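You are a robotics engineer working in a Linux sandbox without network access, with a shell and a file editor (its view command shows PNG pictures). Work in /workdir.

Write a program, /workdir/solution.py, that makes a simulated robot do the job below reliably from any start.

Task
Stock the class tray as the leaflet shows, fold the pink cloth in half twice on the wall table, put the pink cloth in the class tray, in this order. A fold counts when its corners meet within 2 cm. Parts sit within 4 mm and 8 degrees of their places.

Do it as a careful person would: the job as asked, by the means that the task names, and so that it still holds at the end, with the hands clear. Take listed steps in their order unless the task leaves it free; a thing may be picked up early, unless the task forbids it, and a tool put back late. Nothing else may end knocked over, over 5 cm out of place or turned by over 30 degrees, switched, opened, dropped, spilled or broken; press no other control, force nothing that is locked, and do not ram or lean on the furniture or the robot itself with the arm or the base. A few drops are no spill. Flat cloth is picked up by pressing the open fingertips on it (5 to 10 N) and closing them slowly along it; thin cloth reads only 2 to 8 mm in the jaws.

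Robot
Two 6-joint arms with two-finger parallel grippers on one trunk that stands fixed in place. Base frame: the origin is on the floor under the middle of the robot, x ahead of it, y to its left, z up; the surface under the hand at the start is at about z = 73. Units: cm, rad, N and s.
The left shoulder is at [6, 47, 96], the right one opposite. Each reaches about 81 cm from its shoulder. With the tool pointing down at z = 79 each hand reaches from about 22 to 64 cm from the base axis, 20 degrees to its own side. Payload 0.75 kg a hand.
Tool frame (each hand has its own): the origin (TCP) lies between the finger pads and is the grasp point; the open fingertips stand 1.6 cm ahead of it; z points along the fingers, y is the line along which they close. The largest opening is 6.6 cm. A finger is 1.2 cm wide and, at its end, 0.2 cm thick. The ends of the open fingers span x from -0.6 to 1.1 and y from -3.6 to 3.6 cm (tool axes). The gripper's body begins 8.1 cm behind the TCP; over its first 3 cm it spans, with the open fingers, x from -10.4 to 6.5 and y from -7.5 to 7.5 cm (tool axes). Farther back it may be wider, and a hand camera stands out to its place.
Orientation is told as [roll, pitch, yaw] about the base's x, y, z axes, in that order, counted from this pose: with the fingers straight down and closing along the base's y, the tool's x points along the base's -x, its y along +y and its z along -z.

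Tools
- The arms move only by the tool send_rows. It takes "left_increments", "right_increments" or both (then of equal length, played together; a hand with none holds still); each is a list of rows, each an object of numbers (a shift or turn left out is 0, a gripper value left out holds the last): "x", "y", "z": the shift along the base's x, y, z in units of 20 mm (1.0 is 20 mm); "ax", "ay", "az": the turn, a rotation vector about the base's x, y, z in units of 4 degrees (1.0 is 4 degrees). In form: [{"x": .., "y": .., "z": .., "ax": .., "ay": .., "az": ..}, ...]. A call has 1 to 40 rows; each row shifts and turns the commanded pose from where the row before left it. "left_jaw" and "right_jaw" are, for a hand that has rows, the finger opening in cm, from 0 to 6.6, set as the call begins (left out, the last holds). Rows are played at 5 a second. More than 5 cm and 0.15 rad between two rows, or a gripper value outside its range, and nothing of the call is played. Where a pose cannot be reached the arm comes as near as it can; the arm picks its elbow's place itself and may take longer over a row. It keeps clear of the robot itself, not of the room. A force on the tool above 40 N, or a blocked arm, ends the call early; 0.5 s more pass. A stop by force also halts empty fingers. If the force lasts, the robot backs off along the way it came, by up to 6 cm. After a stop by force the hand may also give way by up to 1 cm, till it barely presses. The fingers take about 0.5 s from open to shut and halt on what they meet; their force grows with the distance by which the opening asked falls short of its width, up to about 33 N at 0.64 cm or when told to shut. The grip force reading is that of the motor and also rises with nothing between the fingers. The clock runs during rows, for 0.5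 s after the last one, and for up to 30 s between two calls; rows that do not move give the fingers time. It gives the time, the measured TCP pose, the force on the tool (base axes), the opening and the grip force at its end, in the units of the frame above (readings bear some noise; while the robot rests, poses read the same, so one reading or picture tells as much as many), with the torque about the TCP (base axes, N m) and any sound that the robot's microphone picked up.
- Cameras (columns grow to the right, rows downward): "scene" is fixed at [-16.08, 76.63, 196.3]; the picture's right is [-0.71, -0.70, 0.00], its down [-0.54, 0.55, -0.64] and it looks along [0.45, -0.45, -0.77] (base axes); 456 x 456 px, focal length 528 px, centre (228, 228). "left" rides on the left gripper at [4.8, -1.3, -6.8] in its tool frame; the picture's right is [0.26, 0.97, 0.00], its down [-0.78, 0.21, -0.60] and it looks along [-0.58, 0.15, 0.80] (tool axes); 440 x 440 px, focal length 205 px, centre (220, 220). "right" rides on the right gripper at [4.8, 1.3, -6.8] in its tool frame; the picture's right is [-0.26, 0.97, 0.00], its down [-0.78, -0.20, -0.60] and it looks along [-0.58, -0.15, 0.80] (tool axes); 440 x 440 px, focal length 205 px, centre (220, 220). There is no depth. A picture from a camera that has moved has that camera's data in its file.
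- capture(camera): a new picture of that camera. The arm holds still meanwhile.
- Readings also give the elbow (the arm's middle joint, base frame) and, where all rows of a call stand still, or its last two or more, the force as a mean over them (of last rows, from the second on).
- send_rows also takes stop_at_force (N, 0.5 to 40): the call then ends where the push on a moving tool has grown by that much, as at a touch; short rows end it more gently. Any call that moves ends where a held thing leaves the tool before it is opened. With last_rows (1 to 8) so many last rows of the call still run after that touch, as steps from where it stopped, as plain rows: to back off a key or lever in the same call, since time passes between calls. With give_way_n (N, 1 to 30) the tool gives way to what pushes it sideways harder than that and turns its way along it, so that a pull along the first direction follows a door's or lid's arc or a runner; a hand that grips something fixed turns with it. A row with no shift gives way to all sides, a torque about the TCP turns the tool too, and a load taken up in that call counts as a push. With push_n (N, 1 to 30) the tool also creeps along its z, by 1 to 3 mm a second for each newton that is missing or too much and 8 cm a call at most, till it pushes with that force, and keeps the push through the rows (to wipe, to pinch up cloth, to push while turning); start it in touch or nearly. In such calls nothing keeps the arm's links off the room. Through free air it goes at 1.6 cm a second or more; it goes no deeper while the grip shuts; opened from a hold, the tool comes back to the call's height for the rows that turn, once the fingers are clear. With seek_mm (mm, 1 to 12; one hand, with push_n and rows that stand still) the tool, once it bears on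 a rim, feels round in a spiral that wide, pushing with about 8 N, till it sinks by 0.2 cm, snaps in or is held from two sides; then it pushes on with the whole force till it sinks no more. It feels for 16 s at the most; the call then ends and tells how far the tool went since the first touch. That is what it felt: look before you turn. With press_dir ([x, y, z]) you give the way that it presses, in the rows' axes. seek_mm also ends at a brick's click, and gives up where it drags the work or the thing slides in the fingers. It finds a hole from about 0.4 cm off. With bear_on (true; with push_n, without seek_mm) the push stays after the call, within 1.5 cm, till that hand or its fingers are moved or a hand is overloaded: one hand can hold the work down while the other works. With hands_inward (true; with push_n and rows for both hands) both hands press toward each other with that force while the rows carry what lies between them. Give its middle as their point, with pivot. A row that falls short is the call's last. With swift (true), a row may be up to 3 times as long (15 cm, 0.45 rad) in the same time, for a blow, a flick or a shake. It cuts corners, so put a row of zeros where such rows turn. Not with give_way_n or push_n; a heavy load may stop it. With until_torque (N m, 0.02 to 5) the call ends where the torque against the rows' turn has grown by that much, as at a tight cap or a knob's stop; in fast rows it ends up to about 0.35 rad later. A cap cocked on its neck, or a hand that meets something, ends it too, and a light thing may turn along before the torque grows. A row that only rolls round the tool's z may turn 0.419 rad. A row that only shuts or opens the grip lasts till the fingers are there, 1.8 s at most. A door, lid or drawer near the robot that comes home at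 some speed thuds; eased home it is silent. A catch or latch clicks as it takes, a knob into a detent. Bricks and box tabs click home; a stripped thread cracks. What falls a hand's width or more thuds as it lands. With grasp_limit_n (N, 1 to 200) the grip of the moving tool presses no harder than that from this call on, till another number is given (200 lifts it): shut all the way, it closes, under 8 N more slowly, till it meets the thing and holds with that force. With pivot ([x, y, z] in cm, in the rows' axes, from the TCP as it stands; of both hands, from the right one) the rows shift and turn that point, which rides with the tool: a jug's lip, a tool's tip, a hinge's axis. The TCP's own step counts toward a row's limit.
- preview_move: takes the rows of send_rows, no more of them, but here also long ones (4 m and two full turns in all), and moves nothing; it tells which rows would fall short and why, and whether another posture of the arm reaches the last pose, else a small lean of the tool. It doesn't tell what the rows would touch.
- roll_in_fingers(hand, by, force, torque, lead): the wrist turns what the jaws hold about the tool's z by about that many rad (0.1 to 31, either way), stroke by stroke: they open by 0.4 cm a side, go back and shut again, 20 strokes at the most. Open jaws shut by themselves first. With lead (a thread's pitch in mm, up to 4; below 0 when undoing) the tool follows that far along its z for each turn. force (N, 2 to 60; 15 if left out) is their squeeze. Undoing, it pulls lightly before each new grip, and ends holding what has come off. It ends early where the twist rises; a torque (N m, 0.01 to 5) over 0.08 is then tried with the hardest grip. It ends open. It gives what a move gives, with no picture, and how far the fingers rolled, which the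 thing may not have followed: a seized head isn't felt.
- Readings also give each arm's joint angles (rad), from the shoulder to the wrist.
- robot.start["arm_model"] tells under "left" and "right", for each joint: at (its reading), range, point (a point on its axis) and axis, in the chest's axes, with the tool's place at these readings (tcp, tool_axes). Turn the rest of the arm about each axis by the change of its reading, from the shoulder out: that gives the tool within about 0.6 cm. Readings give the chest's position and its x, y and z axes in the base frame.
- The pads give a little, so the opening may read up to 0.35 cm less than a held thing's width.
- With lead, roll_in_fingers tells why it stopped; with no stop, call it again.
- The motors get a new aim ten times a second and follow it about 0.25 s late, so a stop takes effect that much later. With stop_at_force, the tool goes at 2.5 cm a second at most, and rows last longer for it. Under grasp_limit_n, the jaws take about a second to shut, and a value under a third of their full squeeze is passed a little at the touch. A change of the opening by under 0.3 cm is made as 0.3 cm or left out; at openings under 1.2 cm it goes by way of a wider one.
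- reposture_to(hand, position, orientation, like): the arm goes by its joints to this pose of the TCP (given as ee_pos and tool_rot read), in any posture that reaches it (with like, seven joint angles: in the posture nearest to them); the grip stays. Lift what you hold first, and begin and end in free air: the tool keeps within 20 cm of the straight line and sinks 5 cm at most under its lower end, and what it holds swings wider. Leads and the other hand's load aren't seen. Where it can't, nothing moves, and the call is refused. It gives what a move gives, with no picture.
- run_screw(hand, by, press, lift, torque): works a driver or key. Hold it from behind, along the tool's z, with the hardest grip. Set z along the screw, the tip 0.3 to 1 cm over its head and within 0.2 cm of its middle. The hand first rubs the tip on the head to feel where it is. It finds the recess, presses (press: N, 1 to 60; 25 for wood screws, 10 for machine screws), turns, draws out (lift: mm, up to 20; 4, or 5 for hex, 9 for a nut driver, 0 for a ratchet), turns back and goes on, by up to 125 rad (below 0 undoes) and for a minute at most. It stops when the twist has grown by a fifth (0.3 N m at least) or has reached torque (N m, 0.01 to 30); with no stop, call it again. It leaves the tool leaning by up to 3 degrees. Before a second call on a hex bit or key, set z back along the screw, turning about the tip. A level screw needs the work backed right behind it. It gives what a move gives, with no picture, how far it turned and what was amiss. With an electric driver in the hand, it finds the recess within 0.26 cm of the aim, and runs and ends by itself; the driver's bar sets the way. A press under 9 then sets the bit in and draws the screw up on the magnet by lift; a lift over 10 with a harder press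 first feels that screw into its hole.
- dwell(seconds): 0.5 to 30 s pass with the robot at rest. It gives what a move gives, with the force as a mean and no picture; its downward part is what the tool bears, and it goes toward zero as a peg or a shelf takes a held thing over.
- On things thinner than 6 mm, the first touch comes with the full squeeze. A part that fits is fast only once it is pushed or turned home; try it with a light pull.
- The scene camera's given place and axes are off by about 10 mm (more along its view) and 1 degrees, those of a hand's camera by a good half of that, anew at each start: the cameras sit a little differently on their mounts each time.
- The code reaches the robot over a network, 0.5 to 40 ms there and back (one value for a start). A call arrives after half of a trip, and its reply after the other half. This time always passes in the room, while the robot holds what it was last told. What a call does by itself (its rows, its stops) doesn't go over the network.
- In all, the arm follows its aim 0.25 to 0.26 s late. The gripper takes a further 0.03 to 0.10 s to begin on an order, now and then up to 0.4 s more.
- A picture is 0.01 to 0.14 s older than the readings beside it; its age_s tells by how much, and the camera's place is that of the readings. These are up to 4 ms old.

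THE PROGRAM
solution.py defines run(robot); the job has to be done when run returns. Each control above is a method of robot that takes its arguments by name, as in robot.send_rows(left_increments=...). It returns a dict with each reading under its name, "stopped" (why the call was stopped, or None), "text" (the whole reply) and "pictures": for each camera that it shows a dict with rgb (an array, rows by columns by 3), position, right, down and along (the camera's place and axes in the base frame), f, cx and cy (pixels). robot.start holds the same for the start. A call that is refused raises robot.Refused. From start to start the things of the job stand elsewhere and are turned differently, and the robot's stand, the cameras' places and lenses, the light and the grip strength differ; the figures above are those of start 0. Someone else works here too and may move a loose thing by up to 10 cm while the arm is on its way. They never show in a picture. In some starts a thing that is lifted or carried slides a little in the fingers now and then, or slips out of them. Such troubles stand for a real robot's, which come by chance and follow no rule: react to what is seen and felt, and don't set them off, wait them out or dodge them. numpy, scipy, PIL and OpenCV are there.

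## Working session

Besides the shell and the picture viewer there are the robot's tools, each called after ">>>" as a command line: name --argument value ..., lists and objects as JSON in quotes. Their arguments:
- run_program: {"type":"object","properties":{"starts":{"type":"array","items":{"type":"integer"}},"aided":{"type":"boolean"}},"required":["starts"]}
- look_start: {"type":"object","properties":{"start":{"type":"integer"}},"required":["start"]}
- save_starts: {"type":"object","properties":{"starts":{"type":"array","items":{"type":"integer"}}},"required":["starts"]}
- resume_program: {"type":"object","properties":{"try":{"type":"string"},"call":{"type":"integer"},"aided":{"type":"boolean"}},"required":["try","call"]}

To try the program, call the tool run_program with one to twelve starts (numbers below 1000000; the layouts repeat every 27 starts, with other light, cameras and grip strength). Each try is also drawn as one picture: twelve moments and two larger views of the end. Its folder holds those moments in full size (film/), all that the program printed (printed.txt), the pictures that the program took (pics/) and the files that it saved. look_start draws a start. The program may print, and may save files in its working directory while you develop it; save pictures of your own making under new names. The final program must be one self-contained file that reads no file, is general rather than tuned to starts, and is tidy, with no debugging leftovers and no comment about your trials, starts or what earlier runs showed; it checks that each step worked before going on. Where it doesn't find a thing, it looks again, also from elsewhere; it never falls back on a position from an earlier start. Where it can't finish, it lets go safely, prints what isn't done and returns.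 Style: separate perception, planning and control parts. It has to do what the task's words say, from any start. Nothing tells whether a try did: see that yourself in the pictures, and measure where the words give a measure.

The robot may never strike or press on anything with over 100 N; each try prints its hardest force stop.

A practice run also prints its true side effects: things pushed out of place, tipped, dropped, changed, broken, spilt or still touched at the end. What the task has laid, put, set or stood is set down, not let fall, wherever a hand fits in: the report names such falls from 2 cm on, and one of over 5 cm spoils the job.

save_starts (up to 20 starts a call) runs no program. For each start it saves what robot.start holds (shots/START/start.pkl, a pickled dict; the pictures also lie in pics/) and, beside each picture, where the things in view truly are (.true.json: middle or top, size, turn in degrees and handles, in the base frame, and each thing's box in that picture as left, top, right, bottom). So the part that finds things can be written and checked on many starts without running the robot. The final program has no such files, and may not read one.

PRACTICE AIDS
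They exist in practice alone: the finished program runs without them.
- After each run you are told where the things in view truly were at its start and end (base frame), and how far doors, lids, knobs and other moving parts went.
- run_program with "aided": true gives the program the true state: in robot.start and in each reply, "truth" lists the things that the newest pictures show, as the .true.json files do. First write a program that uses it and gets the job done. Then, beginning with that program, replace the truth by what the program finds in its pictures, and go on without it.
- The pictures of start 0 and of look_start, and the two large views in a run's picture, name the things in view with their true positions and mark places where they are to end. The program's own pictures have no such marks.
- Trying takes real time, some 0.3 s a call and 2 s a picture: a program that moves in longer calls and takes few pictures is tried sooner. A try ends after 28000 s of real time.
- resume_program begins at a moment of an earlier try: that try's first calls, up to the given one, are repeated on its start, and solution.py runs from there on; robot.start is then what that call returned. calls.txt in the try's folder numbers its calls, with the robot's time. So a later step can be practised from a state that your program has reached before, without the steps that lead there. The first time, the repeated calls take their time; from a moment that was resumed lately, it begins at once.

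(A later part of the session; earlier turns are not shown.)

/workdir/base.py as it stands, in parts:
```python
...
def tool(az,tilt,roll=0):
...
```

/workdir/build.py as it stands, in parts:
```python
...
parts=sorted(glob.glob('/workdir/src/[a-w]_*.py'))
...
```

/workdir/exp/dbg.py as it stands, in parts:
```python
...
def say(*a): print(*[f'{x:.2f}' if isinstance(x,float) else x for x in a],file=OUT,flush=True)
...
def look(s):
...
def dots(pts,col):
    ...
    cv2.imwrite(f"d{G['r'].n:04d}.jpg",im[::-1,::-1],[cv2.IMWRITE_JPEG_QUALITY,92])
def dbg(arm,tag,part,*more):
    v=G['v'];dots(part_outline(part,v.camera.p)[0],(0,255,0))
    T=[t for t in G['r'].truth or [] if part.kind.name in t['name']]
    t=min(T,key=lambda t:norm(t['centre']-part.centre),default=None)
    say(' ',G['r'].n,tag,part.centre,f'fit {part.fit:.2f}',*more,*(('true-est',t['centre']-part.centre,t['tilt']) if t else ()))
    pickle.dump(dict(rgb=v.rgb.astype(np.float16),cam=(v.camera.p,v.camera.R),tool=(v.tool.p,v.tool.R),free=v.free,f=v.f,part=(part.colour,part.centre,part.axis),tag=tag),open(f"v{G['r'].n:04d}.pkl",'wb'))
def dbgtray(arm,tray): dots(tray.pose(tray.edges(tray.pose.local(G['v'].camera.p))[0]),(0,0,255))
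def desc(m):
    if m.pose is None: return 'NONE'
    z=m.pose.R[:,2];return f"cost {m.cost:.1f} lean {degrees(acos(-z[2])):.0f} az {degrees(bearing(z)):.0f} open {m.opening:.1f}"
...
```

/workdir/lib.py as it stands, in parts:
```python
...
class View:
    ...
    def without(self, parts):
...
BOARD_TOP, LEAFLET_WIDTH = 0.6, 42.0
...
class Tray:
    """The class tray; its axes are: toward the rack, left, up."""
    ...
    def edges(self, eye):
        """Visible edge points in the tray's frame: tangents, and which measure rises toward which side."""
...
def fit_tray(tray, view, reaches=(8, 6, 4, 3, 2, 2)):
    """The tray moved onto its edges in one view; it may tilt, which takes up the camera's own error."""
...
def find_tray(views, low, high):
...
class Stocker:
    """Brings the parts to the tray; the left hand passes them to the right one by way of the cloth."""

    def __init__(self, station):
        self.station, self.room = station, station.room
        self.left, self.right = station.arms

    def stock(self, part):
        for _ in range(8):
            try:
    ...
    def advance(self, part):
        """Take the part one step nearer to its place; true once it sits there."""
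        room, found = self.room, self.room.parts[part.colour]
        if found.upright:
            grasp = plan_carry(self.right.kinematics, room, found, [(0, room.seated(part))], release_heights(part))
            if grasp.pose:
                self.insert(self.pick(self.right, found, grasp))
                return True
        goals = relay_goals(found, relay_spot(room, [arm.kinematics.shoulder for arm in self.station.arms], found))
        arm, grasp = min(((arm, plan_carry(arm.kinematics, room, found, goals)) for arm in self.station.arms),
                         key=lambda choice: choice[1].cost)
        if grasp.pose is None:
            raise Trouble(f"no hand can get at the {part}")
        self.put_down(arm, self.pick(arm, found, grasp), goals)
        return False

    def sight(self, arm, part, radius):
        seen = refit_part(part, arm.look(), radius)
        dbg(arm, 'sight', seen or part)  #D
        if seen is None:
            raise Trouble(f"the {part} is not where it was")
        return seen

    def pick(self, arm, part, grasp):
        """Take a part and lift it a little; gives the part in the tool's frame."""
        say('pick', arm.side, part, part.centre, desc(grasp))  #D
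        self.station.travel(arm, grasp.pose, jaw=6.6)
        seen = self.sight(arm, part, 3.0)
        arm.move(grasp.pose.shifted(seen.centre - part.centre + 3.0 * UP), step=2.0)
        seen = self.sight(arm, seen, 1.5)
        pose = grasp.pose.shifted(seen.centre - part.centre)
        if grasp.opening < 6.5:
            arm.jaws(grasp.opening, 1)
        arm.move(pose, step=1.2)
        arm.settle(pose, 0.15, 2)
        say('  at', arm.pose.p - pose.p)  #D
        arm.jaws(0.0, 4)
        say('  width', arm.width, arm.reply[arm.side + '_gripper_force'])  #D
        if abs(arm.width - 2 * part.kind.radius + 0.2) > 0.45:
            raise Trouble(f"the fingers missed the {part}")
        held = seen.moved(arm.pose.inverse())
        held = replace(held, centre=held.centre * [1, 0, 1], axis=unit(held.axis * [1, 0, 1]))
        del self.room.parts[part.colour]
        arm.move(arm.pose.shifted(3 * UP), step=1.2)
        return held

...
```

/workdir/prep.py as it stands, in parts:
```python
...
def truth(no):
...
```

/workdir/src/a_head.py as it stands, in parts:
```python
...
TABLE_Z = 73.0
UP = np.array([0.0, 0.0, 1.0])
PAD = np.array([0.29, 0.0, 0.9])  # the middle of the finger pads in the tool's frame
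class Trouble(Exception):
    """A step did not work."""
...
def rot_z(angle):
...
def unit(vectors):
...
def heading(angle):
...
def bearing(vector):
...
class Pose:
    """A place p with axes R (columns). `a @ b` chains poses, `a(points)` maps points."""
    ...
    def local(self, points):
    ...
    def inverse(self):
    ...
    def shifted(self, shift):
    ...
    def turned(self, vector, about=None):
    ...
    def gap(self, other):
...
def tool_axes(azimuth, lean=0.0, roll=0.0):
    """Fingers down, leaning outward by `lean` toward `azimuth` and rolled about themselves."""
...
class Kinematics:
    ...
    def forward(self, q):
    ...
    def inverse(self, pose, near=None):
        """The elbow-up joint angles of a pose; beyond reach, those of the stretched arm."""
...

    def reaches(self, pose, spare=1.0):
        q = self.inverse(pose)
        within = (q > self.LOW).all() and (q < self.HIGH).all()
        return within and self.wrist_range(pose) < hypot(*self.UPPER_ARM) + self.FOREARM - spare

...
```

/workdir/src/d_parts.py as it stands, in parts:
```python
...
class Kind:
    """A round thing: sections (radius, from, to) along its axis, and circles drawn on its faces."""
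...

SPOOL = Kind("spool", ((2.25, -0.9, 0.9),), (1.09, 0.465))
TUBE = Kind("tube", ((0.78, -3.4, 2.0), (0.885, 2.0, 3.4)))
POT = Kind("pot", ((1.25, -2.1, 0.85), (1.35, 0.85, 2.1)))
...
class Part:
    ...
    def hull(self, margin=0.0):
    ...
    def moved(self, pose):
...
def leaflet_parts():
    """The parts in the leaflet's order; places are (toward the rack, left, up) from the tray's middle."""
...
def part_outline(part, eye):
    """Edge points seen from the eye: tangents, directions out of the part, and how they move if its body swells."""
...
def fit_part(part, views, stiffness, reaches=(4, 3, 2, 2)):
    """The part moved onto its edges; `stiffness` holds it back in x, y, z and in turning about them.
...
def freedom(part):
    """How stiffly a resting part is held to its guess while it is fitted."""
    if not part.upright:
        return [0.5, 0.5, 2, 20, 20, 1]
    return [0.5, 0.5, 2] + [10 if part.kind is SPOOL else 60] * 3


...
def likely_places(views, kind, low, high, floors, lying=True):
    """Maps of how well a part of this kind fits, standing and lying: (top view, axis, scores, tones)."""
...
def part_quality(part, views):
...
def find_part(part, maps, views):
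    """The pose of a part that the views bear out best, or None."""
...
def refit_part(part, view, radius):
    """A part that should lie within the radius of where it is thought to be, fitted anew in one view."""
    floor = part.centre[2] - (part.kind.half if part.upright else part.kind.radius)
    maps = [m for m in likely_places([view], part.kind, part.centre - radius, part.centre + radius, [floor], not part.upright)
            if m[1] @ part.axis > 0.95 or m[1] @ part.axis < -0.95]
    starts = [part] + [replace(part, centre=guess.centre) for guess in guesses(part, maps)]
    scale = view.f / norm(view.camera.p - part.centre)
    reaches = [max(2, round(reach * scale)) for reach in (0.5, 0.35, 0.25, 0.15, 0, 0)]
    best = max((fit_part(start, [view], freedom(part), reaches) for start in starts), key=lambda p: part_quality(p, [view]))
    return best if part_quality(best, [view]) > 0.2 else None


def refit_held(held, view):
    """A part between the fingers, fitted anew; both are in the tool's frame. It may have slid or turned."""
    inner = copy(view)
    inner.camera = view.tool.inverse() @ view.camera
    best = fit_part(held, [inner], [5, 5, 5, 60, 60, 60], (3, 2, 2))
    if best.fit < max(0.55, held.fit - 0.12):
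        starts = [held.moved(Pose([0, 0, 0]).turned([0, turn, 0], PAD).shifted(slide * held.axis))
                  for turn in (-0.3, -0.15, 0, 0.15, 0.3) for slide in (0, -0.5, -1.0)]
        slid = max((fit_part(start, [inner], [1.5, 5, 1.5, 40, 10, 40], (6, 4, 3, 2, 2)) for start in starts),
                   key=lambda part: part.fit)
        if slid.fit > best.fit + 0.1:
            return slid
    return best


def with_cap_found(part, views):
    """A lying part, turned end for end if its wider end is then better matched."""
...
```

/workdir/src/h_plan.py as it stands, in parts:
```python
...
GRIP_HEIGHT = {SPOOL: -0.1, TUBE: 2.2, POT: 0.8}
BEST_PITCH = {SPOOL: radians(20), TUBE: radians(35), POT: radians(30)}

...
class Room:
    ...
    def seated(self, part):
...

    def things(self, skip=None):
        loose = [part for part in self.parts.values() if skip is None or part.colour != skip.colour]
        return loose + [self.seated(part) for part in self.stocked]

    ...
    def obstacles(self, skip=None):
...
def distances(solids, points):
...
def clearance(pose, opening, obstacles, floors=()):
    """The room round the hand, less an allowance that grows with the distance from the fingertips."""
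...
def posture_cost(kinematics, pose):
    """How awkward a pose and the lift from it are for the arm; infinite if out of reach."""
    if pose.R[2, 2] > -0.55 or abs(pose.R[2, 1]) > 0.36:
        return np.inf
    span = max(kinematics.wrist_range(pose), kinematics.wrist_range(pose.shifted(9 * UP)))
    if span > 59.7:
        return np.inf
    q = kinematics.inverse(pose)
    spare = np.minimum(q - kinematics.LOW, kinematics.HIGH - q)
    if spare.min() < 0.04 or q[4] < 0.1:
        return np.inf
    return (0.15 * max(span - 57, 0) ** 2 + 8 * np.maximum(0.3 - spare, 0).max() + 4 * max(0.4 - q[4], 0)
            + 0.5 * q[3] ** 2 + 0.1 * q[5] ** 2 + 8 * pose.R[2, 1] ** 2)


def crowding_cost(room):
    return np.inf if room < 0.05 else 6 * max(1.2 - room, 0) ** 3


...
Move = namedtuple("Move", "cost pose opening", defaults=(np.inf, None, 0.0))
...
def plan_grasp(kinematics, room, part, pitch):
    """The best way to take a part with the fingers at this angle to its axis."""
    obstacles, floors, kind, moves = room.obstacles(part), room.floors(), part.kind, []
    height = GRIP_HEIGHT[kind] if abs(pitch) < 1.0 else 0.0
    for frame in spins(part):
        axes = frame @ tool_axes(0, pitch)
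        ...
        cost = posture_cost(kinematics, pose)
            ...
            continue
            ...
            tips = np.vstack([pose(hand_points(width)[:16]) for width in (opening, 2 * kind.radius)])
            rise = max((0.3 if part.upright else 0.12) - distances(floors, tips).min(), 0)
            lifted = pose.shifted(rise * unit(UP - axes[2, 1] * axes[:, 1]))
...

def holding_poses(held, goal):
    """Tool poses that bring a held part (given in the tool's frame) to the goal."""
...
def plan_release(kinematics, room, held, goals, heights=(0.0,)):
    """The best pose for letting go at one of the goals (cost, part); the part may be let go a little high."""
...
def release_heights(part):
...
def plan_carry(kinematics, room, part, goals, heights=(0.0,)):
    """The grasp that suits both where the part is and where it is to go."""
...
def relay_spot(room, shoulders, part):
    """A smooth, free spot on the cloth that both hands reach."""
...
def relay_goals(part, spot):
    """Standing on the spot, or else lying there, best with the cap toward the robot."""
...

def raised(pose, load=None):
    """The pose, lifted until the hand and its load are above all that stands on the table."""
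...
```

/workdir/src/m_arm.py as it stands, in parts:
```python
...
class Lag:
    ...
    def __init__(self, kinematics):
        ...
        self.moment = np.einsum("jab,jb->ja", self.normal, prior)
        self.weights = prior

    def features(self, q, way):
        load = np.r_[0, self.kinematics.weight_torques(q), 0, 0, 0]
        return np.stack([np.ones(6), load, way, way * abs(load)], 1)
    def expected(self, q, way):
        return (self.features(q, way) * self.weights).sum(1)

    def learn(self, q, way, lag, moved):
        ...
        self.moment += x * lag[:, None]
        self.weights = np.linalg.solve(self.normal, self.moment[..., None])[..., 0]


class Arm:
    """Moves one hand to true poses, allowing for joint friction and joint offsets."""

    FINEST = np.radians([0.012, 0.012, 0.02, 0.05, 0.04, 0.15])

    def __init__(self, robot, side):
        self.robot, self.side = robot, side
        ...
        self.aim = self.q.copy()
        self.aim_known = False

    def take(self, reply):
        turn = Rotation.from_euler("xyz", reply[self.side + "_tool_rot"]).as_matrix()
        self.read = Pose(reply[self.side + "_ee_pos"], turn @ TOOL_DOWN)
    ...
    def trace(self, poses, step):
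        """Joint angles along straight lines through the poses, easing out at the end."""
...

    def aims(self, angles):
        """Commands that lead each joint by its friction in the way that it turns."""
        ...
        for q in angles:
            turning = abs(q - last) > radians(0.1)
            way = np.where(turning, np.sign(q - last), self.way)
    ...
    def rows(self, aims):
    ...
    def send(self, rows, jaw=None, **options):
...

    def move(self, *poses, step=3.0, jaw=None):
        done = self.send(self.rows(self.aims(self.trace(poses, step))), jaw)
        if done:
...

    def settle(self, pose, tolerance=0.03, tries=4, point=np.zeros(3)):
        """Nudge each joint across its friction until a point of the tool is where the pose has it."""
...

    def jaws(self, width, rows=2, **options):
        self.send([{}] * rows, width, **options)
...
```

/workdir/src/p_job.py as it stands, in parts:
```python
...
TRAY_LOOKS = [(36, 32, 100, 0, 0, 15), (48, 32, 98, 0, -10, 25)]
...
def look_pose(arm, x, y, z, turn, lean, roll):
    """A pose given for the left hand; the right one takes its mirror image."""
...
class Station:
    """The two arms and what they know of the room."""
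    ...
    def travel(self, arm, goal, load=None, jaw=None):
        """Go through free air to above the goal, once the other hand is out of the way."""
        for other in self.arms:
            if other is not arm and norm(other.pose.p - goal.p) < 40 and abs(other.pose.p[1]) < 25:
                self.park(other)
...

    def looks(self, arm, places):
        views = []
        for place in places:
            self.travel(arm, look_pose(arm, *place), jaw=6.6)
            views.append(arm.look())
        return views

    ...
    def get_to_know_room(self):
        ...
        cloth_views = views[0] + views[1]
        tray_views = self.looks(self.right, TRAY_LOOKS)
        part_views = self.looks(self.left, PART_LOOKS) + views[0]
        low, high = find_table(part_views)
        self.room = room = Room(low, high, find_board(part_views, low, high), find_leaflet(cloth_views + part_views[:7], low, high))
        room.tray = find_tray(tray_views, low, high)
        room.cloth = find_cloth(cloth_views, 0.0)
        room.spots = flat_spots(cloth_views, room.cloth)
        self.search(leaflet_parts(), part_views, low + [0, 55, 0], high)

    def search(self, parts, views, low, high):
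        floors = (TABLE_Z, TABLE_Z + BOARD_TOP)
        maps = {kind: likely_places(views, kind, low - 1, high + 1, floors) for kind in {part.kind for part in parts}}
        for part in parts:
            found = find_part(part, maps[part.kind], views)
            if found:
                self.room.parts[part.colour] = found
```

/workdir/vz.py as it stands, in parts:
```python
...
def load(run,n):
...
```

View /workdir/v/m.png

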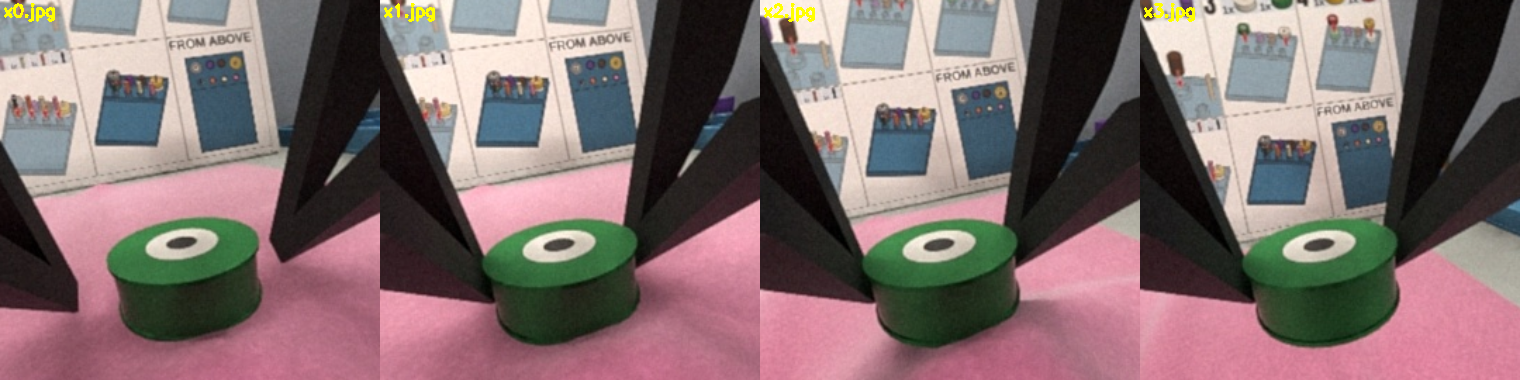

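```bash
cd /workdir && python - <<'EOF'
s=open('src/m_arm.py').read()
s=s.replace('''        self.weights = prior

''','''        self.weights = prior
        self.recent = np.zeros((2, 6))

''')
s=s.replace('''        return (self.features(q, way) * self.weights).sum(1)
''','''        return (self.features(q, way) * self.weights).sum(1) + (self.recent * [1 - way, 1 + way]).sum(0) / 2
''')
s=s.replace('''        self.weights = np.linalg.solve(self.normal, self.moment[..., None])[..., 0]
''','''        self.weights = np.linalg.solve(self.normal, self.moment[..., None])[..., 0]
        self.recent *= ~moved
        self.correct(way * moved, lag - self.expected(q, way))

    def correct(self, way, miss):
        """Allow for what the joints have just fallen short by, until they next turn far."""
        self.recent += 0.55 * np.clip(miss, -0.01, 0.01) * [way < 0, way > 0]
''')
s=s.replace('''    FINEST = np.radians([0.012, 0.012, 0.02, 0.05, 0.04, 0.15])

''','')
s=s.replace('''    def aims(self, angles):''','''    def aims(self, angles, least=radians(0.1)):''').replace("turning = abs(q - last) > radians(0.1)","turning = abs(q - last) > least")
a=s.index('    def settle(');b=s.index('    def jaws(')
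s=s[:a]+'''    def nudge(self, point, *targets, free=True):
        """Bring a point of the tool to near targets, leaving the shoulder, which sticks the most, at rest."""
        q, angles = self.q, []
        for target in targets:
            q = self.kinematics.nudged(q + self.offsets, point, target) - self.offsets
            angles.append(q)
        self.way = np.zeros(6)
        done = self.send(self.rows(self.aims(angles, radians(0.025))))
        if done and free:
            self.lag.correct(self.way, q - self.q)
        return done

'''+s[b:]
open('src/m_arm.py','w').write(s)
s=open('src/a_head.py').read()
s=s.replace('''    def reaches(self''','''    def nudged(self, q, point, target):
        """The angles at which waist, elbow and wrist alone bring a point of the tool to a near target."""
        joints = np.eye(6)[[0, 2, 4]]
        for _ in range(2):
            here = self.forward(q)(point)
            slopes = np.array([(self.forward(q + 1e-4 * joint)(point) - here) / 1e-4 for joint in joints])
            q = q + np.linalg.solve(slopes @ slopes.T + 2 * np.eye(3), slopes @ (target - here)) @ joints
        return q

    def reaches(self''')
open('src/a_head.py','w').write(s)

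s=open('src/d_parts.py').read()
s=s.replace('SPOOL = Kind("spool", ((2.25, -0.9, 0.9),), (1.09, 0.465))','SPOOL = Kind("spool", ((2.28, -0.9, 0.9),), (1.105, 0.47))')
a=s.index('    best = max((fit_part(start, [view], freedom(part)');b=s.index('def refit_held')
s=s[:a]+'''    fits = [fit_part(start, [view], freedom(part), reaches) for start in starts]
    fits = [fit for fit in fits if fit.fit > 0.35 and abs(fit.centre[2] - part.centre[2]) < 0.8]
    best = max(fits, key=lambda fit: part_quality(fit, [view]), default=None)
    return best if best and part_quality(best, [view]) > 0.2 else None


'''+s[b:]
s=s.replace("return [0.5, 0.5, 2, 20, 20, 1]","return [0.5, 0.5, 3, 20, 20, 1]").replace("return [0.5, 0.5, 2] + [10","return [0.5, 0.5, 3] + [10")
open('src/d_parts.py','w').write(s)

s=open('src/h_plan.py').read()
s=s.replace("0.15 * max(span - 57, 0) ** 2","0.1 * max(span - 54, 0) ** 2")
s=s.replace("(0.3 if part.upright else 0.12)","(0.4 if part.upright else 0.15)")
s=s.replace('''def crowding_cost(room):
    return np.inf if room < 0.05 else 6 * max(1.2 - room, 0) ** 3''','''def crowding_cost(room):
    return np.inf if room < -0.15 else 6 * max(1.2 - room, 0) ** 3''')
s=s.replace('''def raised(pose''','''def looks_round(kinematics, room, point):
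    """Poses from which the hand's camera sees the surroundings of a point from several sides."""
    away, poses = (point - kinematics.shoulder) * [1, 1, 0], []
    for short, aside in ((5, -8), (5, 8), (15, 5), (15, -5)):
        azimuth = bearing(away) + aside / norm(away)
        for span in np.clip(norm(away) - short, 28, 60) - np.arange(0, 20, 3):
            lean = radians(np.interp(span, (50, 60), (-12, 15)))
            pose = Pose(kinematics.shoulder + span * heading(azimuth) - 4 * UP, tool_axes(azimuth, lean))
            if kinematics.reaches(pose) and clearance(pose, 6.6, room.obstacles()) > 1.5:
                poses.append(pose)
                break
    return poses


def raised(pose''')
open('src/h_plan.py','w').write(s)

s=open('src/p_job.py').read()
s=s.replace("norm(other.pose.p - goal.p) < 40 and abs(other.pose.p[1]) < 25","norm(other.pose.p - goal.p) < 33 and other.pose.p[1] * other.kinematics.sign > -25")
a=s.index('        self.search(leaflet_parts()')
s=s[:a]+'''        self.search(leaflet_parts(), part_views, low + [0, 55, 0], high)

    def search(self, parts, views, low, high):
        low, high = np.maximum(low, self.room.low) - 1, np.minimum(high, self.room.high) + 1
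        floors = (TABLE_Z, TABLE_Z + BOARD_TOP)
        maps = {kind: likely_places(views, kind, low, high, floors) for kind in {part.kind for part in parts}}
        for part in parts:
            found = find_part(part, maps[part.kind], views)
            if found:
                self.room.parts[part.colour] = found

    def look_for(self, part, near):
        """Search round the place where a part was last, then all over the table."""
        room = self.room
        points = [room.low + [x, y, 0] for y in (85, 60, 40, 15) for x in (12, 34)]
        if near is not None:
            points = [near] + sorted(points, key=lambda point: norm(point - near))
        for point in points:
            arm, views = min(self.arms, key=lambda arm: norm(arm.kinematics.shoulder - point)), []
            for pose in looks_round(arm.kinematics, room, point):
                self.travel(arm, pose, jaw=6.6)
                views.append(arm.look())
                dbg(arm, 'search', None)  #D
            if views:
                self.search([part], views, point - 17, point + 17)
            say('  searched', part, point, room.parts.get(part.colour) and room.parts[part.colour].centre)  #D
            if part.colour in room.parts:
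                return
        raise Trouble(f"the {part} is nowhere to be seen")

    def look_for_tray(self, load=None):
        views = self.looks(self.right, TRAY_LOOKS, load)
        tray = find_tray(views, self.room.low, self.room.high)
        if tray is None:
            raise Trouble("the tray is nowhere to be seen")
        self.room.tray = tray
'''
s=s.replace('''    def looks(self, arm, places):
        views = []
        for place in places:
            self.travel(arm, look_pose(arm, *place), jaw=6.6)
            views.append(arm.look())
        return views''','''    def looks(self, arm, places, load=None):
        views = []
        for place in places:
            self.travel(arm, look_pose(arm, *place), load, None if load else 6.6)
            view = arm.look()
            views.append(view.without([load.moved(view.tool)]) if load else view)
        return views''')
s=s.replace("        tray_views = self.looks(self.right, TRAY_LOOKS)\n","").replace("        room.tray = find_tray(tray_views, low, high)\n","        self.look_for_tray()\n")
open('src/p_job.py','w').write(s)
EOF
cat > src/q_stock.py <<'EOF'
# ======================================================================================
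# The job: stocking the tray
# ======================================================================================

class Stocker:
    """Brings the parts to the tray; the left hand passes them to the right one by way of the cloth."""

    def __init__(self, station):
        self.station, self.room = station, station.room
        self.left, self.right = station.arms
        self.last_seen = None

    def stock(self, part):
        self.last_seen, troubles = None, []
        for _ in range(14):
            if part.colour not in self.room.parts:
                self.station.look_for(part, self.last_seen)
            try:
                if self.advance(self.room.parts[part.colour]):
                    return
            except Trouble as trouble:
                say('TROUBLE', G['r'].n, part, trouble)  #D
                troubles.append(str(trouble))
                self.room.parts.pop(part.colour, None)
                self.station.let_go()
                if len(troubles) > 5:
                    break
        raise Trouble(troubles[-1] if troubles else f"the {part} could not be stood up")

    def advance(self, part):
        """Take the part one step nearer to its place; true once it sits there."""
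        room, self.last_seen = self.room, part.centre
        if room.is_seated(part):
            room.stocked.append(room.parts.pop(part.colour))
            return True
        if part.upright:
            grasp = plan_carry(self.right.kinematics, room, part, [(0, room.seated(part))], release_heights(part))
            if grasp.pose:
                held = self.pick(self.right, part, grasp)
                return held is not None and self.insert(held)
        goals = self.relay(part)
        arm, grasp = min(((arm, plan_carry(arm.kinematics, room, part, goals)) for arm in self.station.arms),
                         key=lambda choice: choice[1].cost)
        if grasp.pose is None:
            raise Trouble(f"no hand can get at the {part}")
        held = self.pick(arm, part, grasp)
        if held:
            self.put_down(arm, held, goals)
        return False

    def relay(self, part):
        return relay_goals(part, relay_spot(self.room, [arm.kinematics.shoulder for arm in self.station.arms], part))

    def sight(self, arm, part, radius):
        view = arm.look()
        seen = refit_part(part, view, radius)
        dbg(arm, 'sight', seen or part)  #D
        if seen is None:
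            raise Trouble(f"the {part} is not where it was")
        return seen if seen.upright else with_cap_found(seen, [view])

    def pick(self, arm, part, grasp):
        """Take a part and lift it a little; gives it in the tool's frame, or None if the grasp needs new thought."""
        say('pick', arm.side, part, part.centre, part.axis, desc(grasp))  #D
        self.station.travel(arm, grasp.pose, jaw=6.6)
        seen = self.sight(arm, part, 3.0)
        if norm(seen.centre - part.centre) > 1.2 or seen.axis @ part.axis < 0.95:
            self.room.parts[part.colour] = seen
            return None
        arm.move(grasp.pose.shifted(seen.centre - part.centre + 3.0 * UP), step=2.0, jaw=grasp.opening)
        seen = self.sight(arm, seen, 1.5)
        pose = grasp.pose.turned(np.cross(part.axis, seen.axis) * (not part.upright), part.centre).shifted(seen.centre - part.centre)
        arm.move(pose, step=1.2)
        for _ in range(2):
            if norm(arm.pose(PAD) - pose(PAD)) > 0.17:
                arm.nudge(PAD, pose(PAD))
        say('  at', arm.pose.p - pose.p)  #D
        arm.jaws(0.0, 4)
        say('  width', arm.width, arm.reply[arm.side + '_gripper_force'])  #D
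        if not self.holds(arm, part):
            raise Trouble(f"the fingers missed the {part}")
        held = seen.moved(arm.pose.inverse())
        arm.load = replace(held, centre=held.centre * [1, 0, 1], axis=unit(held.axis * [1, 0, 1]))
        del self.room.parts[part.colour]
        arm.move(arm.pose.shifted(3 * UP), step=1.2)
        return arm.load

    @staticmethod
    def holds(arm, part):
        return abs(arm.width - 2 * part.kind.radius + 0.2) < 0.45

    def carry(self, arm, pose):
        try:
            self.station.travel(arm, pose, arm.load)
        finally:
            self.last_seen = arm.pose.p

    def feel(self, arm):
        """Look at the held part; gives the view."""
        if not self.holds(arm, arm.load):
            raise Trouble(f"the {arm.load} slipped out of the fingers")
        view = arm.look()
        found = refit_held(arm.load, view)
        dbg(arm, 'held', found.moved(view.tool), norm(found.centre - arm.load.centre), found.centre)  #D
        if found.fit > 0.35:
            arm.load = found
        return view

    def put_down(self, arm, goals):
        """Set the held part on the cloth without pressing on it, for the cloth would cling to it."""
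        for _ in range(3):
            release = plan_release(arm.kinematics, self.room, arm.load, goals)
            if release.pose is None:
                raise Trouble(f"the {arm.load} cannot be set down as it is held")
            goal = arm.load.moved(release.pose)
            self.carry(arm, release.pose)
            arm.move(release.pose.shifted(2.5 * UP), step=2.0)
            self.feel(arm)
            pose = min(holding_poses(arm.load, goal), key=lambda pose: pose.gap(release.pose)[1])
            if pose.gap(release.pose)[1] < 0.15:
                break
        arm.move(pose.shifted(0.9 * UP), step=1.0)
        middle = arm.load.centre
        for _ in range(3):
            above = (arm.pose(middle) - goal.centre)[2]
            if above > 0.35:
                arm.nudge(middle, arm.pose(middle) - (above - 0.2) * UP)
        say('  down', arm.pose.p - pose.p, arm.force)  #D
        self.room.parts[goal.colour] = replace(goal, centre=arm.pose(middle) - (arm.pose(middle) - goal.centre) * UP)
        self.station.release(arm, release.opening)

    def survey_tray(self, arm, reaches):
        """Look at the held part and at the tray behind it; false if the tray is not where it was."""
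        view = self.feel(arm)
        tray = fit_tray(self.room.tray, view.without([*self.room.things(), arm.load.moved(view.tool)]), reaches)
        if tray.fit > 0.4:
            self.room.tray = tray
        dbgtray(arm, tray)  #D
        return tray.fit > 0.4

    def insert(self, held):
        """Bring the held part into its place; true if it is seen to sit there."""
        arm, room = self.right, self.room
        release = Move()
        for _ in range(4):
            planned, release = release, plan_release(arm.kinematics, room, arm.load, [(0, room.seated(held))], release_heights(held))
            say('insert', held, desc(release))  #D
            if release.pose is None:
                self.put_down(arm, self.relay(held))
                return False
            if planned.pose and norm(planned.pose.p - release.pose.p) < 3 and planned.pose.gap(release.pose)[1] < 0.2:
                break
            self.carry(arm, release.pose)
            if not self.survey_tray(arm, (20, 14, 10, 8, 6, 4, 3, 2, 2)):
                self.station.look_for_tray(arm.load)
                release = Move()
        if not self.enter(arm):
            self.put_down(arm, self.relay(held))
            return False
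        last = max((release.pose(arm.load.foot) - room.seated(held).foot)[2], 0.25)
        self.lower(arm, held.place[2] + last)
        self.station.release(arm, release.opening)
        view = arm.look()
        tray = fit_tray(room.tray, view.without([*room.things(), room.seated(held)]), (12, 8, 6, 4, 3, 2, 2))
        room.tray = tray if tray.fit > 0.4 else room.tray
        seen = fit_part(room.seated(held), [view], [8, 8, 8, 40, 40, 40], (4, 3, 2, 2))
        dbg(arm, 'seated', seen, room.tray.pose.local(seen.foot) - held.place, part_quality(seen, [view]));dbgtray(arm, tray)  #D
        if part_quality(seen, [view]) < 0.15 or not room.is_seated(seen):
            raise Trouble(f"the {held} did not go home")
        room.stocked.append(held)
        return True

    def enter(self, arm):
        """Line the held part up with its ring, socket or peg and start it into it; each try aims a little anew."""
        room, part = self.room, arm.load
        level, depth = MOUTHS[part.kind]
        mouth = np.array([*part.place[:2], level])
        for radial in (-0.03, -0.03, -0.15, 0.1, -0.25, 0.2, -0.03, -0.03):
            for _ in range(4):
                tray, now = room.tray.pose, arm.load.moved(arm.pose)
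                miss, lean = tray.local(now.foot) - mouth, np.cross(now.axis, tray.R[:, 2])
                say('  miss', miss, 'lean', degrees(norm(lean)), 'tray', room.tray.fit)  #D
                if norm(miss[:2]) < 0.22 and 0.35 < miss[2] < 1.3 and norm(lean) < 0.045:
                    break
                hover = tray(mouth + 0.85 * UP)
                if norm(miss) > 2.0 or norm(lean) > 0.035:
                    pose = arm.pose.turned(lean, now.foot).shifted(hover - now.foot)
                    arm.move(*([arm.pose.shifted((0.8 - miss[2]) * UP)] if miss[2] < 0.4 else []), pose.shifted(0.7 * UP), pose, step=1.5)
                else:
                    arm.nudge(arm.load.foot, *([now.foot + (0.6 - miss[2]) * UP] if miss[2] < 0.2 else []), hover)
                self.survey_tray(arm, (10, 6, 4, 3, 2, 2))
            tray, foot = room.tray.pose, arm.load.foot
            aim = tray(mouth) + radial * unit((tray(mouth) - arm.kinematics.shoulder) * [1, 1, 0])
            first = max(tray.local(arm.pose(foot))[2] - level - 0.45, 0.25)
            arm.nudge(foot, *[aim + height * tray.R[:, 2] for height in (first, first, 0, -0.4, -0.7, -depth)], free=False)
            miss = tray.local(arm.pose(foot)) - mouth
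            say('  PECK', part.kind.name, radial, miss, 'IN' if miss[2] < -0.5 else 'blocked', arm.force)  #D
            if miss[2] < -0.5:
                return True
        return False

    def lower(self, arm, level):
        """Slide the part down its hole or peg until its foot is at this level of the tray."""
        tray, start, foot = self.room.tray.pose, arm.pose, arm.load.foot
        top = tray.local(start(foot))[2]
        for _ in range(6):
            height = tray.local(arm.pose(foot))[2]
            if height < level + 0.3:
                return
            arm.move(start.shifted((max(level, height - 2.0) - top) * tray.R[:, 2]), step=0.7)
            say('  lower', tray.local(arm.pose(foot)) - [*arm.load.place[:2], level], arm.force)  #D
            if tray.local(arm.pose(foot))[2] > height - 0.1:
                return


EOF
python - <<'EOF'
s=open('/workdir/src/q_stock.py').read()
s=s.replace("self.put_down(arm, held, goals)","self.put_down(arm, goals)")
open('/workdir/src/q_stock.py','w').write(s)
s=open('/workdir/src/h_plan.py').read()
s=s.replace('''BEST_PITCH =''','''MOUTHS = {SPOOL: (Tray.PEG_TOP, 1.3), TUBE: (2.76, 1.1), POT: (1.83, 1.0)}  # level, and depth of the first push
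BEST_PITCH =''')
s=s.replace('''    def things(self''','''    def is_seated(self, part):
        miss = self.tray.pose.local(part.foot) - part.place
        return norm(miss[:2]) < 0.45 and abs(miss[2]) < 0.55 and part.axis[2] > 0.985

    def things(self''')
open('/workdir/src/h_plan.py','w').write(s)
s=open('/workdir/src/m_arm.py').read()
s=s.replace("        self.aim_known = False\n\n    def take","        self.aim_known = False\n        self.load = None\n\n    def take")
open('/workdir/src/m_arm.py','w').write(s)
s=open('/workdir/src/p_job.py').read()
s=s.replace('''    def looks(self''','''    def release(self, arm, opening):
        arm.jaws(opening, 3)
        arm.load = None
        arm.move(raised(arm.pose), step=2.0)

    def let_go(self):
        """Empty both hands and lift them clear; a part that is still held is first lowered onto what is below it."""
        for arm in self.arms:
            if arm.load and arm.width > 1.0:
                drop = distances(self.room.floors(), arm.load.moved(arm.pose).hull()).min()
                arm.move(arm.pose.shifted(-max(drop - 0.3, 0) * UP), step=1.0, stop_at_force=20)
            if arm.width < 6.0 or raised(arm.pose).p[2] > arm.pose.p[2] + 0.5:
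                self.release(arm, min(arm.width + 2.0, 6.6))

    def looks(self''')
open('/workdir/src/p_job.py','w').write(s)
s=open('/workdir/src/m_arm.py').read()
s=s.replace('''    def move(self, *poses, step=3.0, jaw=None):
        done = self.send(self.rows(self.aims(self.trace(poses, step))), jaw)''','''    def move(self, *poses, step=3.0, **options):
        done = self.send(self.rows(self.aims(self.trace(poses, step))), **options)''')
open('/workdir/src/m_arm.py','w').write(s)
s=open('/workdir/exp/dbg.py').read()
a=s.index('def dbg(');b=s.index('def desc')
s=s[:a]+'''def truth(name): return [t for t in G['r'].truth or [] if name in t['name']]
def dbg(arm,tag,part,*more):
    v=G['v'];G['part']=part
    pickle.dump(dict(rgb=v.rgb.astype(np.float16),cam=(v.camera.p,v.camera.R),tool=(v.tool.p,v.tool.R),free=v.free,f=v.f,part=part and (part.colour,part.centre,part.axis),tag=tag,truth=G['r'].truth),open(f"v{G['r'].n:04d}.pkl",'wb'))
    if part is None: return dots(np.array([[0,0,300.]]),(0,0,0))
    dots(part_outline(part,v.camera.p)[0],(0,255,0))
    t=G['t']=min(truth(part.kind.name),key=lambda t:norm(t['centre']-part.centre),default=None)
    say(' ',G['r'].n,tag,part.centre,f'fit {part.fit:.2f}',*more,*(('t-e',t['centre']-part.centre,t['tilt']) if t else ()))
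def dbgtray(arm,tray):
    dots(tray.pose(tray.edges(tray.pose.local(G['v'].camera.p))[0]),(0,0,255))
    T=[t for t in truth('class tray') if 'centre' in t]
    if T and G.get('t'):
        P=Pose([*T[0]['centre'][:2],73],rot_z(radians(T[0]['yaw']+90)))
        say('    REL',G['part'].kind.name,P.local(G['t']['centre'])-tray.pose.local(G['part'].centre),T[0]['centre'][:2],T[0]['yaw'],f'{tray.fit:.2f}')
'''+s[b:]
open('/workdir/exp/dbg.py','w').write(s)
EOF
cat > exp/s1.py <<'EOF'
def go(robot):
    st=Station(robot);st.get_to_know_room();r=st.room
    say('room',robot.n,r.low,r.tray and r.tray.fit,len(r.parts),np.degrees(st.left.offsets),np.degrees(st.right.offsets))
    S=Stocker(st);P=leaflet_parts()
    for p in P:
        try: S.stock(p);say('DONE',p,robot.n,robot.t,[t.get('corners') for t in truth('cloth')])
        except Trouble as t: say('FAILED',p,t)
EOF
python build.py exp/dbg.py exp/s1.py; (OMP_NUM_THREADS=1 python t10.py $(seq 0 11) > /tmp/a.txt & OMP_NUM_THREADS=1 python t10.py $(seq 12 23) > /tmp/b.txt; wait); cat /tmp/a.txt /tmp/b.txt | python -c "
import sys,re
for l in sys.stdin:
    P=l.strip().split(' | ');h=P[0].split(' ',2);P[0]=h[2] if len(h)>2 else ''
    k=[p for p in P if 'NONE' in p or (re.search(r' (\d+\.\d) lean',p) and float(re.search(r' (\d+\.\d) lean',p)[1])>5)]
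    print(h[:2],' | '.join(k))"
```

```text
['0', '13s'] R green 8.6 lean35 az100 o6.7 -> 7.4 lean35 az-0 o5.4 h2.4 | R white 5.2 lean25 az50 o6.7 -> 4.8 lean25 az40 o5.4 h1.7
['1', '9s'] R brown 6.0 lean45 az100 o4.8 -> 4.8 lean45 az20 o3.5 h0.0 | R green 10.8 lean45 az10 o6.7 -> 8.6 lean45 az-0 o5.4 h2.4 | R white 7.8 lean35 az80 o6.7 -> 6.7 lean35 az20 o5.4 h2.4 | R red 6.8 lean45 az10 o6.7 -> 4.6 lean45 az-0 o5.4 h0.6 | R grey 5.3 lean45 az10 o6.7 -> 3.1 lean45 az30 o6.7 h0.6 | L orange(L) [57. 27.] 5.4 lean39 az67 o3.9
['2', '9s'] R brown 6.2 lean45 az-0 o4.8 -> 5.1 lean45 az20 o3.5 h0.0 | R green 12.6 lean50 az10 o6.7 -> 9.8 lean50 az10 o5.4 h2.4 | L white [73. 44.] 13.8 lean40 az-10 o6.7 | R white 7.8 lean35 az100 o6.7 -> 6.5 lean35 az20 o5.4 h2.4 | R red 8.3 lean45 az100 o6.7 -> 6.1 lean45 az10 o5.4 h0.6 | R grey 5.9 lean45 az100 o6.7 -> 3.8 lean45 az30 o6.7 h0.6 | L black [73. 37.] 8.1 lean45 az-50 o3.9
['3', '14s'] R green 7.9 lean35 az100 o6.7 -> 6.6 lean35 az60 o6.7 h2.4 | L yellow [66. 30.] 6.3 lean41 az-70 o6.7
['4', '11s'] R brown 5.1 lean30 az70 o4.8 -> 5.0 lean30 az50 o3.5 h0.0 | L green [72. 34.] 7.3 lean40 az-29 o5.8 | R green 9.1 lean40 az100 o6.7 -> 7.5 lean40 az-0 o5.4 h2.4 | R white 6.4 lean30 az30 o6.7 -> 5.6 lean30 az40 o5.4 h1.7 | R red 5.2 lean40 az100 o6.7 -> 3.6 lean40 az-0 o5.4 h0.6
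['5', '10s'] R brown 6.4 lean45 az-0 o4.8 -> 5.2 lean45 az20 o3.5 h0.0 | R green 16.5 lean50 az10 o6.7 -> 13.7 lean50 az20 o5.4 h2.4 | L white [75. 41.] 7.3 lean40 az-20 o6.7 | R white 8.2 lean40 az100 o6.7 -> 6.6 lean40 az20 o5.4 h2.4 | R red 8.8 lean50 az10 o6.7 -> 6.1 lean50 az10 o5.4 h0.6 | R grey 6.5 lean45 az100 o6.7 -> 4.4 lean45 az30 o6.7 h0.6
['6', '26s'] L yellow [69. 36.] 9.5 lean51 az-59 o5.8 | L orange(L) [66. 32.] 14.3 lean31 az-17 o3.0
['7', '13s'] R green 12.9 lean40 az100 o6.7 -> 11.2 lean40 az50 o6.7 h2.4 | R white 5.9 lean30 az30 o6.7 -> 5.1 lean30 az40 o5.4 h1.7 | R red 7.4 lean45 az100 o6.7 -> 5.2 lean45 az50 o6.7 h1.2
['8', '17s'] R green 8.1 lean35 az100 o6.7 -> 6.9 lean35 az70 o5.4 h1.7
['9', '12s'] R brown 5.5 lean40 az110 o4.8 -> 4.7 lean40 az20 o3.5 h0.0 | R green 9.6 lean40 az100 o6.7 -> 7.9 lean40 az-0 o5.4 h2.4 | R white 6.6 lean30 az30 o6.7 -> 5.8 lean30 az30 o6.7 h2.4 | R red 5.7 lean40 az100 o6.7 -> 4.0 lean40 az-0 o5.4 h0.6 | L black [77. 38.] 7.8 lean51 az-20 o3.0
['10', '13s'] R brown 5.2 lean40 az110 o4.8 -> 4.4 lean40 az20 o3.5 h0.0 | R green 11.9 lean40 az100 o6.7 -> 10.2 lean40 az50 o6.7 h2.4 | R white 7.3 lean30 az30 o6.7 -> 6.4 lean30 az10 o5.4 h2.4 | R red 7.1 lean40 az100 o6.7 -> 5.4 lean40 az50 o6.7 h1.2 | L black(L) [71. 27.] 16.7 lean37 az-1 o3.9
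['11', '18s'] R green 6.7 lean30 az30 o6.7 -> 5.9 lean30 az60 o5.4 h1.7
['12', '20s'] L purple [66. 26.] NONE
['13', '16s'] L brown(L) [65. 29.] 14.0 lean27 az-41 o4.8 | R green 5.2 lean25 az50 o6.7 -> 4.7 lean25 az60 o5.4 h1.2
['14', '11s'] L brown(L) [71. 31.] NONE | R green 8.9 lean40 az10 o6.7 -> 7.2 lean40 az-0 o5.4 h2.4 | R white 5.7 lean30 az70 o6.7 -> 5.0 lean30 az40 o5.4 h1.7
['15', '12s'] R green 10.7 lean35 az100 o6.7 -> 9.4 lean35 az50 o6.7 h2.4 | R white 6.1 lean30 az30 o6.7 -> 5.3 lean30 az40 o5.4 h1.7 | R red 6.4 lean40 az100 o6.7 -> 4.7 lean40 az50 o6.7 h1.2
['16', '12s'] R green 8.5 lean35 az80 o6.7 -> 7.3 lean35 az10 o5.4 h2.4 | R white 6.8 lean30 az70 o6.7 -> 6.0 lean30 az30 o5.4 h2.4 | L orange(L) [72. 45.] 15.4 lean29 az-16 o3.9
['17', '13s'] R green 8.9 lean40 az100 o6.7 -> 7.2 lean40 az-0 o5.4 h2.4 | R white 6.4 lean30 az30 o6.7 -> 5.6 lean30 az40 o5.4 h1.7
['18', '15s'] R green 8.0 lean30 az30 o6.7 -> 7.2 lean30 az50 o6.7 h2.4 | R white 5.1 lean25 az50 o6.7 -> 4.6 lean25 az50 o5.4 h1.7
['19', '13s'] R green 11.0 lean40 az100 o6.7 -> 9.3 lean40 az60 o6.7 h2.4 | R white 5.8 lean30 az30 o6.7 -> 5.0 lean30 az40 o5.4 h1.7 | R red 7.1 lean45 az100 o6.7 -> 4.9 lean45 az50 o6.7 h1.7
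['20', '13s'] R green 7.6 lean30 az30 o6.7 -> 6.8 lean30 az50 o6.7 h2.4 | R white 5.1 lean25 az50 o6.7 -> 4.7 lean25 az40 o5.4 h1.7 | L orange(L) [71. 34.] 15.9 lean31 az-16 o3.0 | L cream [74. 27.] 17.4 lean51 az-50 o3.0
['21', '23s'] 
['22', '14s'] R green 11.4 lean50 az10 o6.7 -> 8.6 lean50 az-0 o5.4 h2.4 | R white 5.5 lean30 az30 o6.7 -> 4.7 lean30 az40 o5.4 h1.7 | R red 7.3 lean45 az10 o6.7 -> 5.2 lean45 az50 o6.7 h1.2
['23', '12s'] R brown 5.5 lean40 az100 o4.8 -> 4.7 lean40 az20 o3.5 h0.0 | R green 21.6 lean50 az10 o6.7 -> 18.7 lean50 az20 o5.4 h2.4 | R white 6.8 lean35 az80 o6.7 -> 5.6 lean35 az40 o5.4 h1.7 | R red 10.2 lean50 az10 o6.7 -> 7.3 lean50 az10 o5.4 h1.2 | L yellow [75. 47.] 8.4 lean36 az-19 o6.7 | R grey 6.3 lean45 az10 o6.7 -> 4.0 lean45 az40 o6.7 h0.0
```

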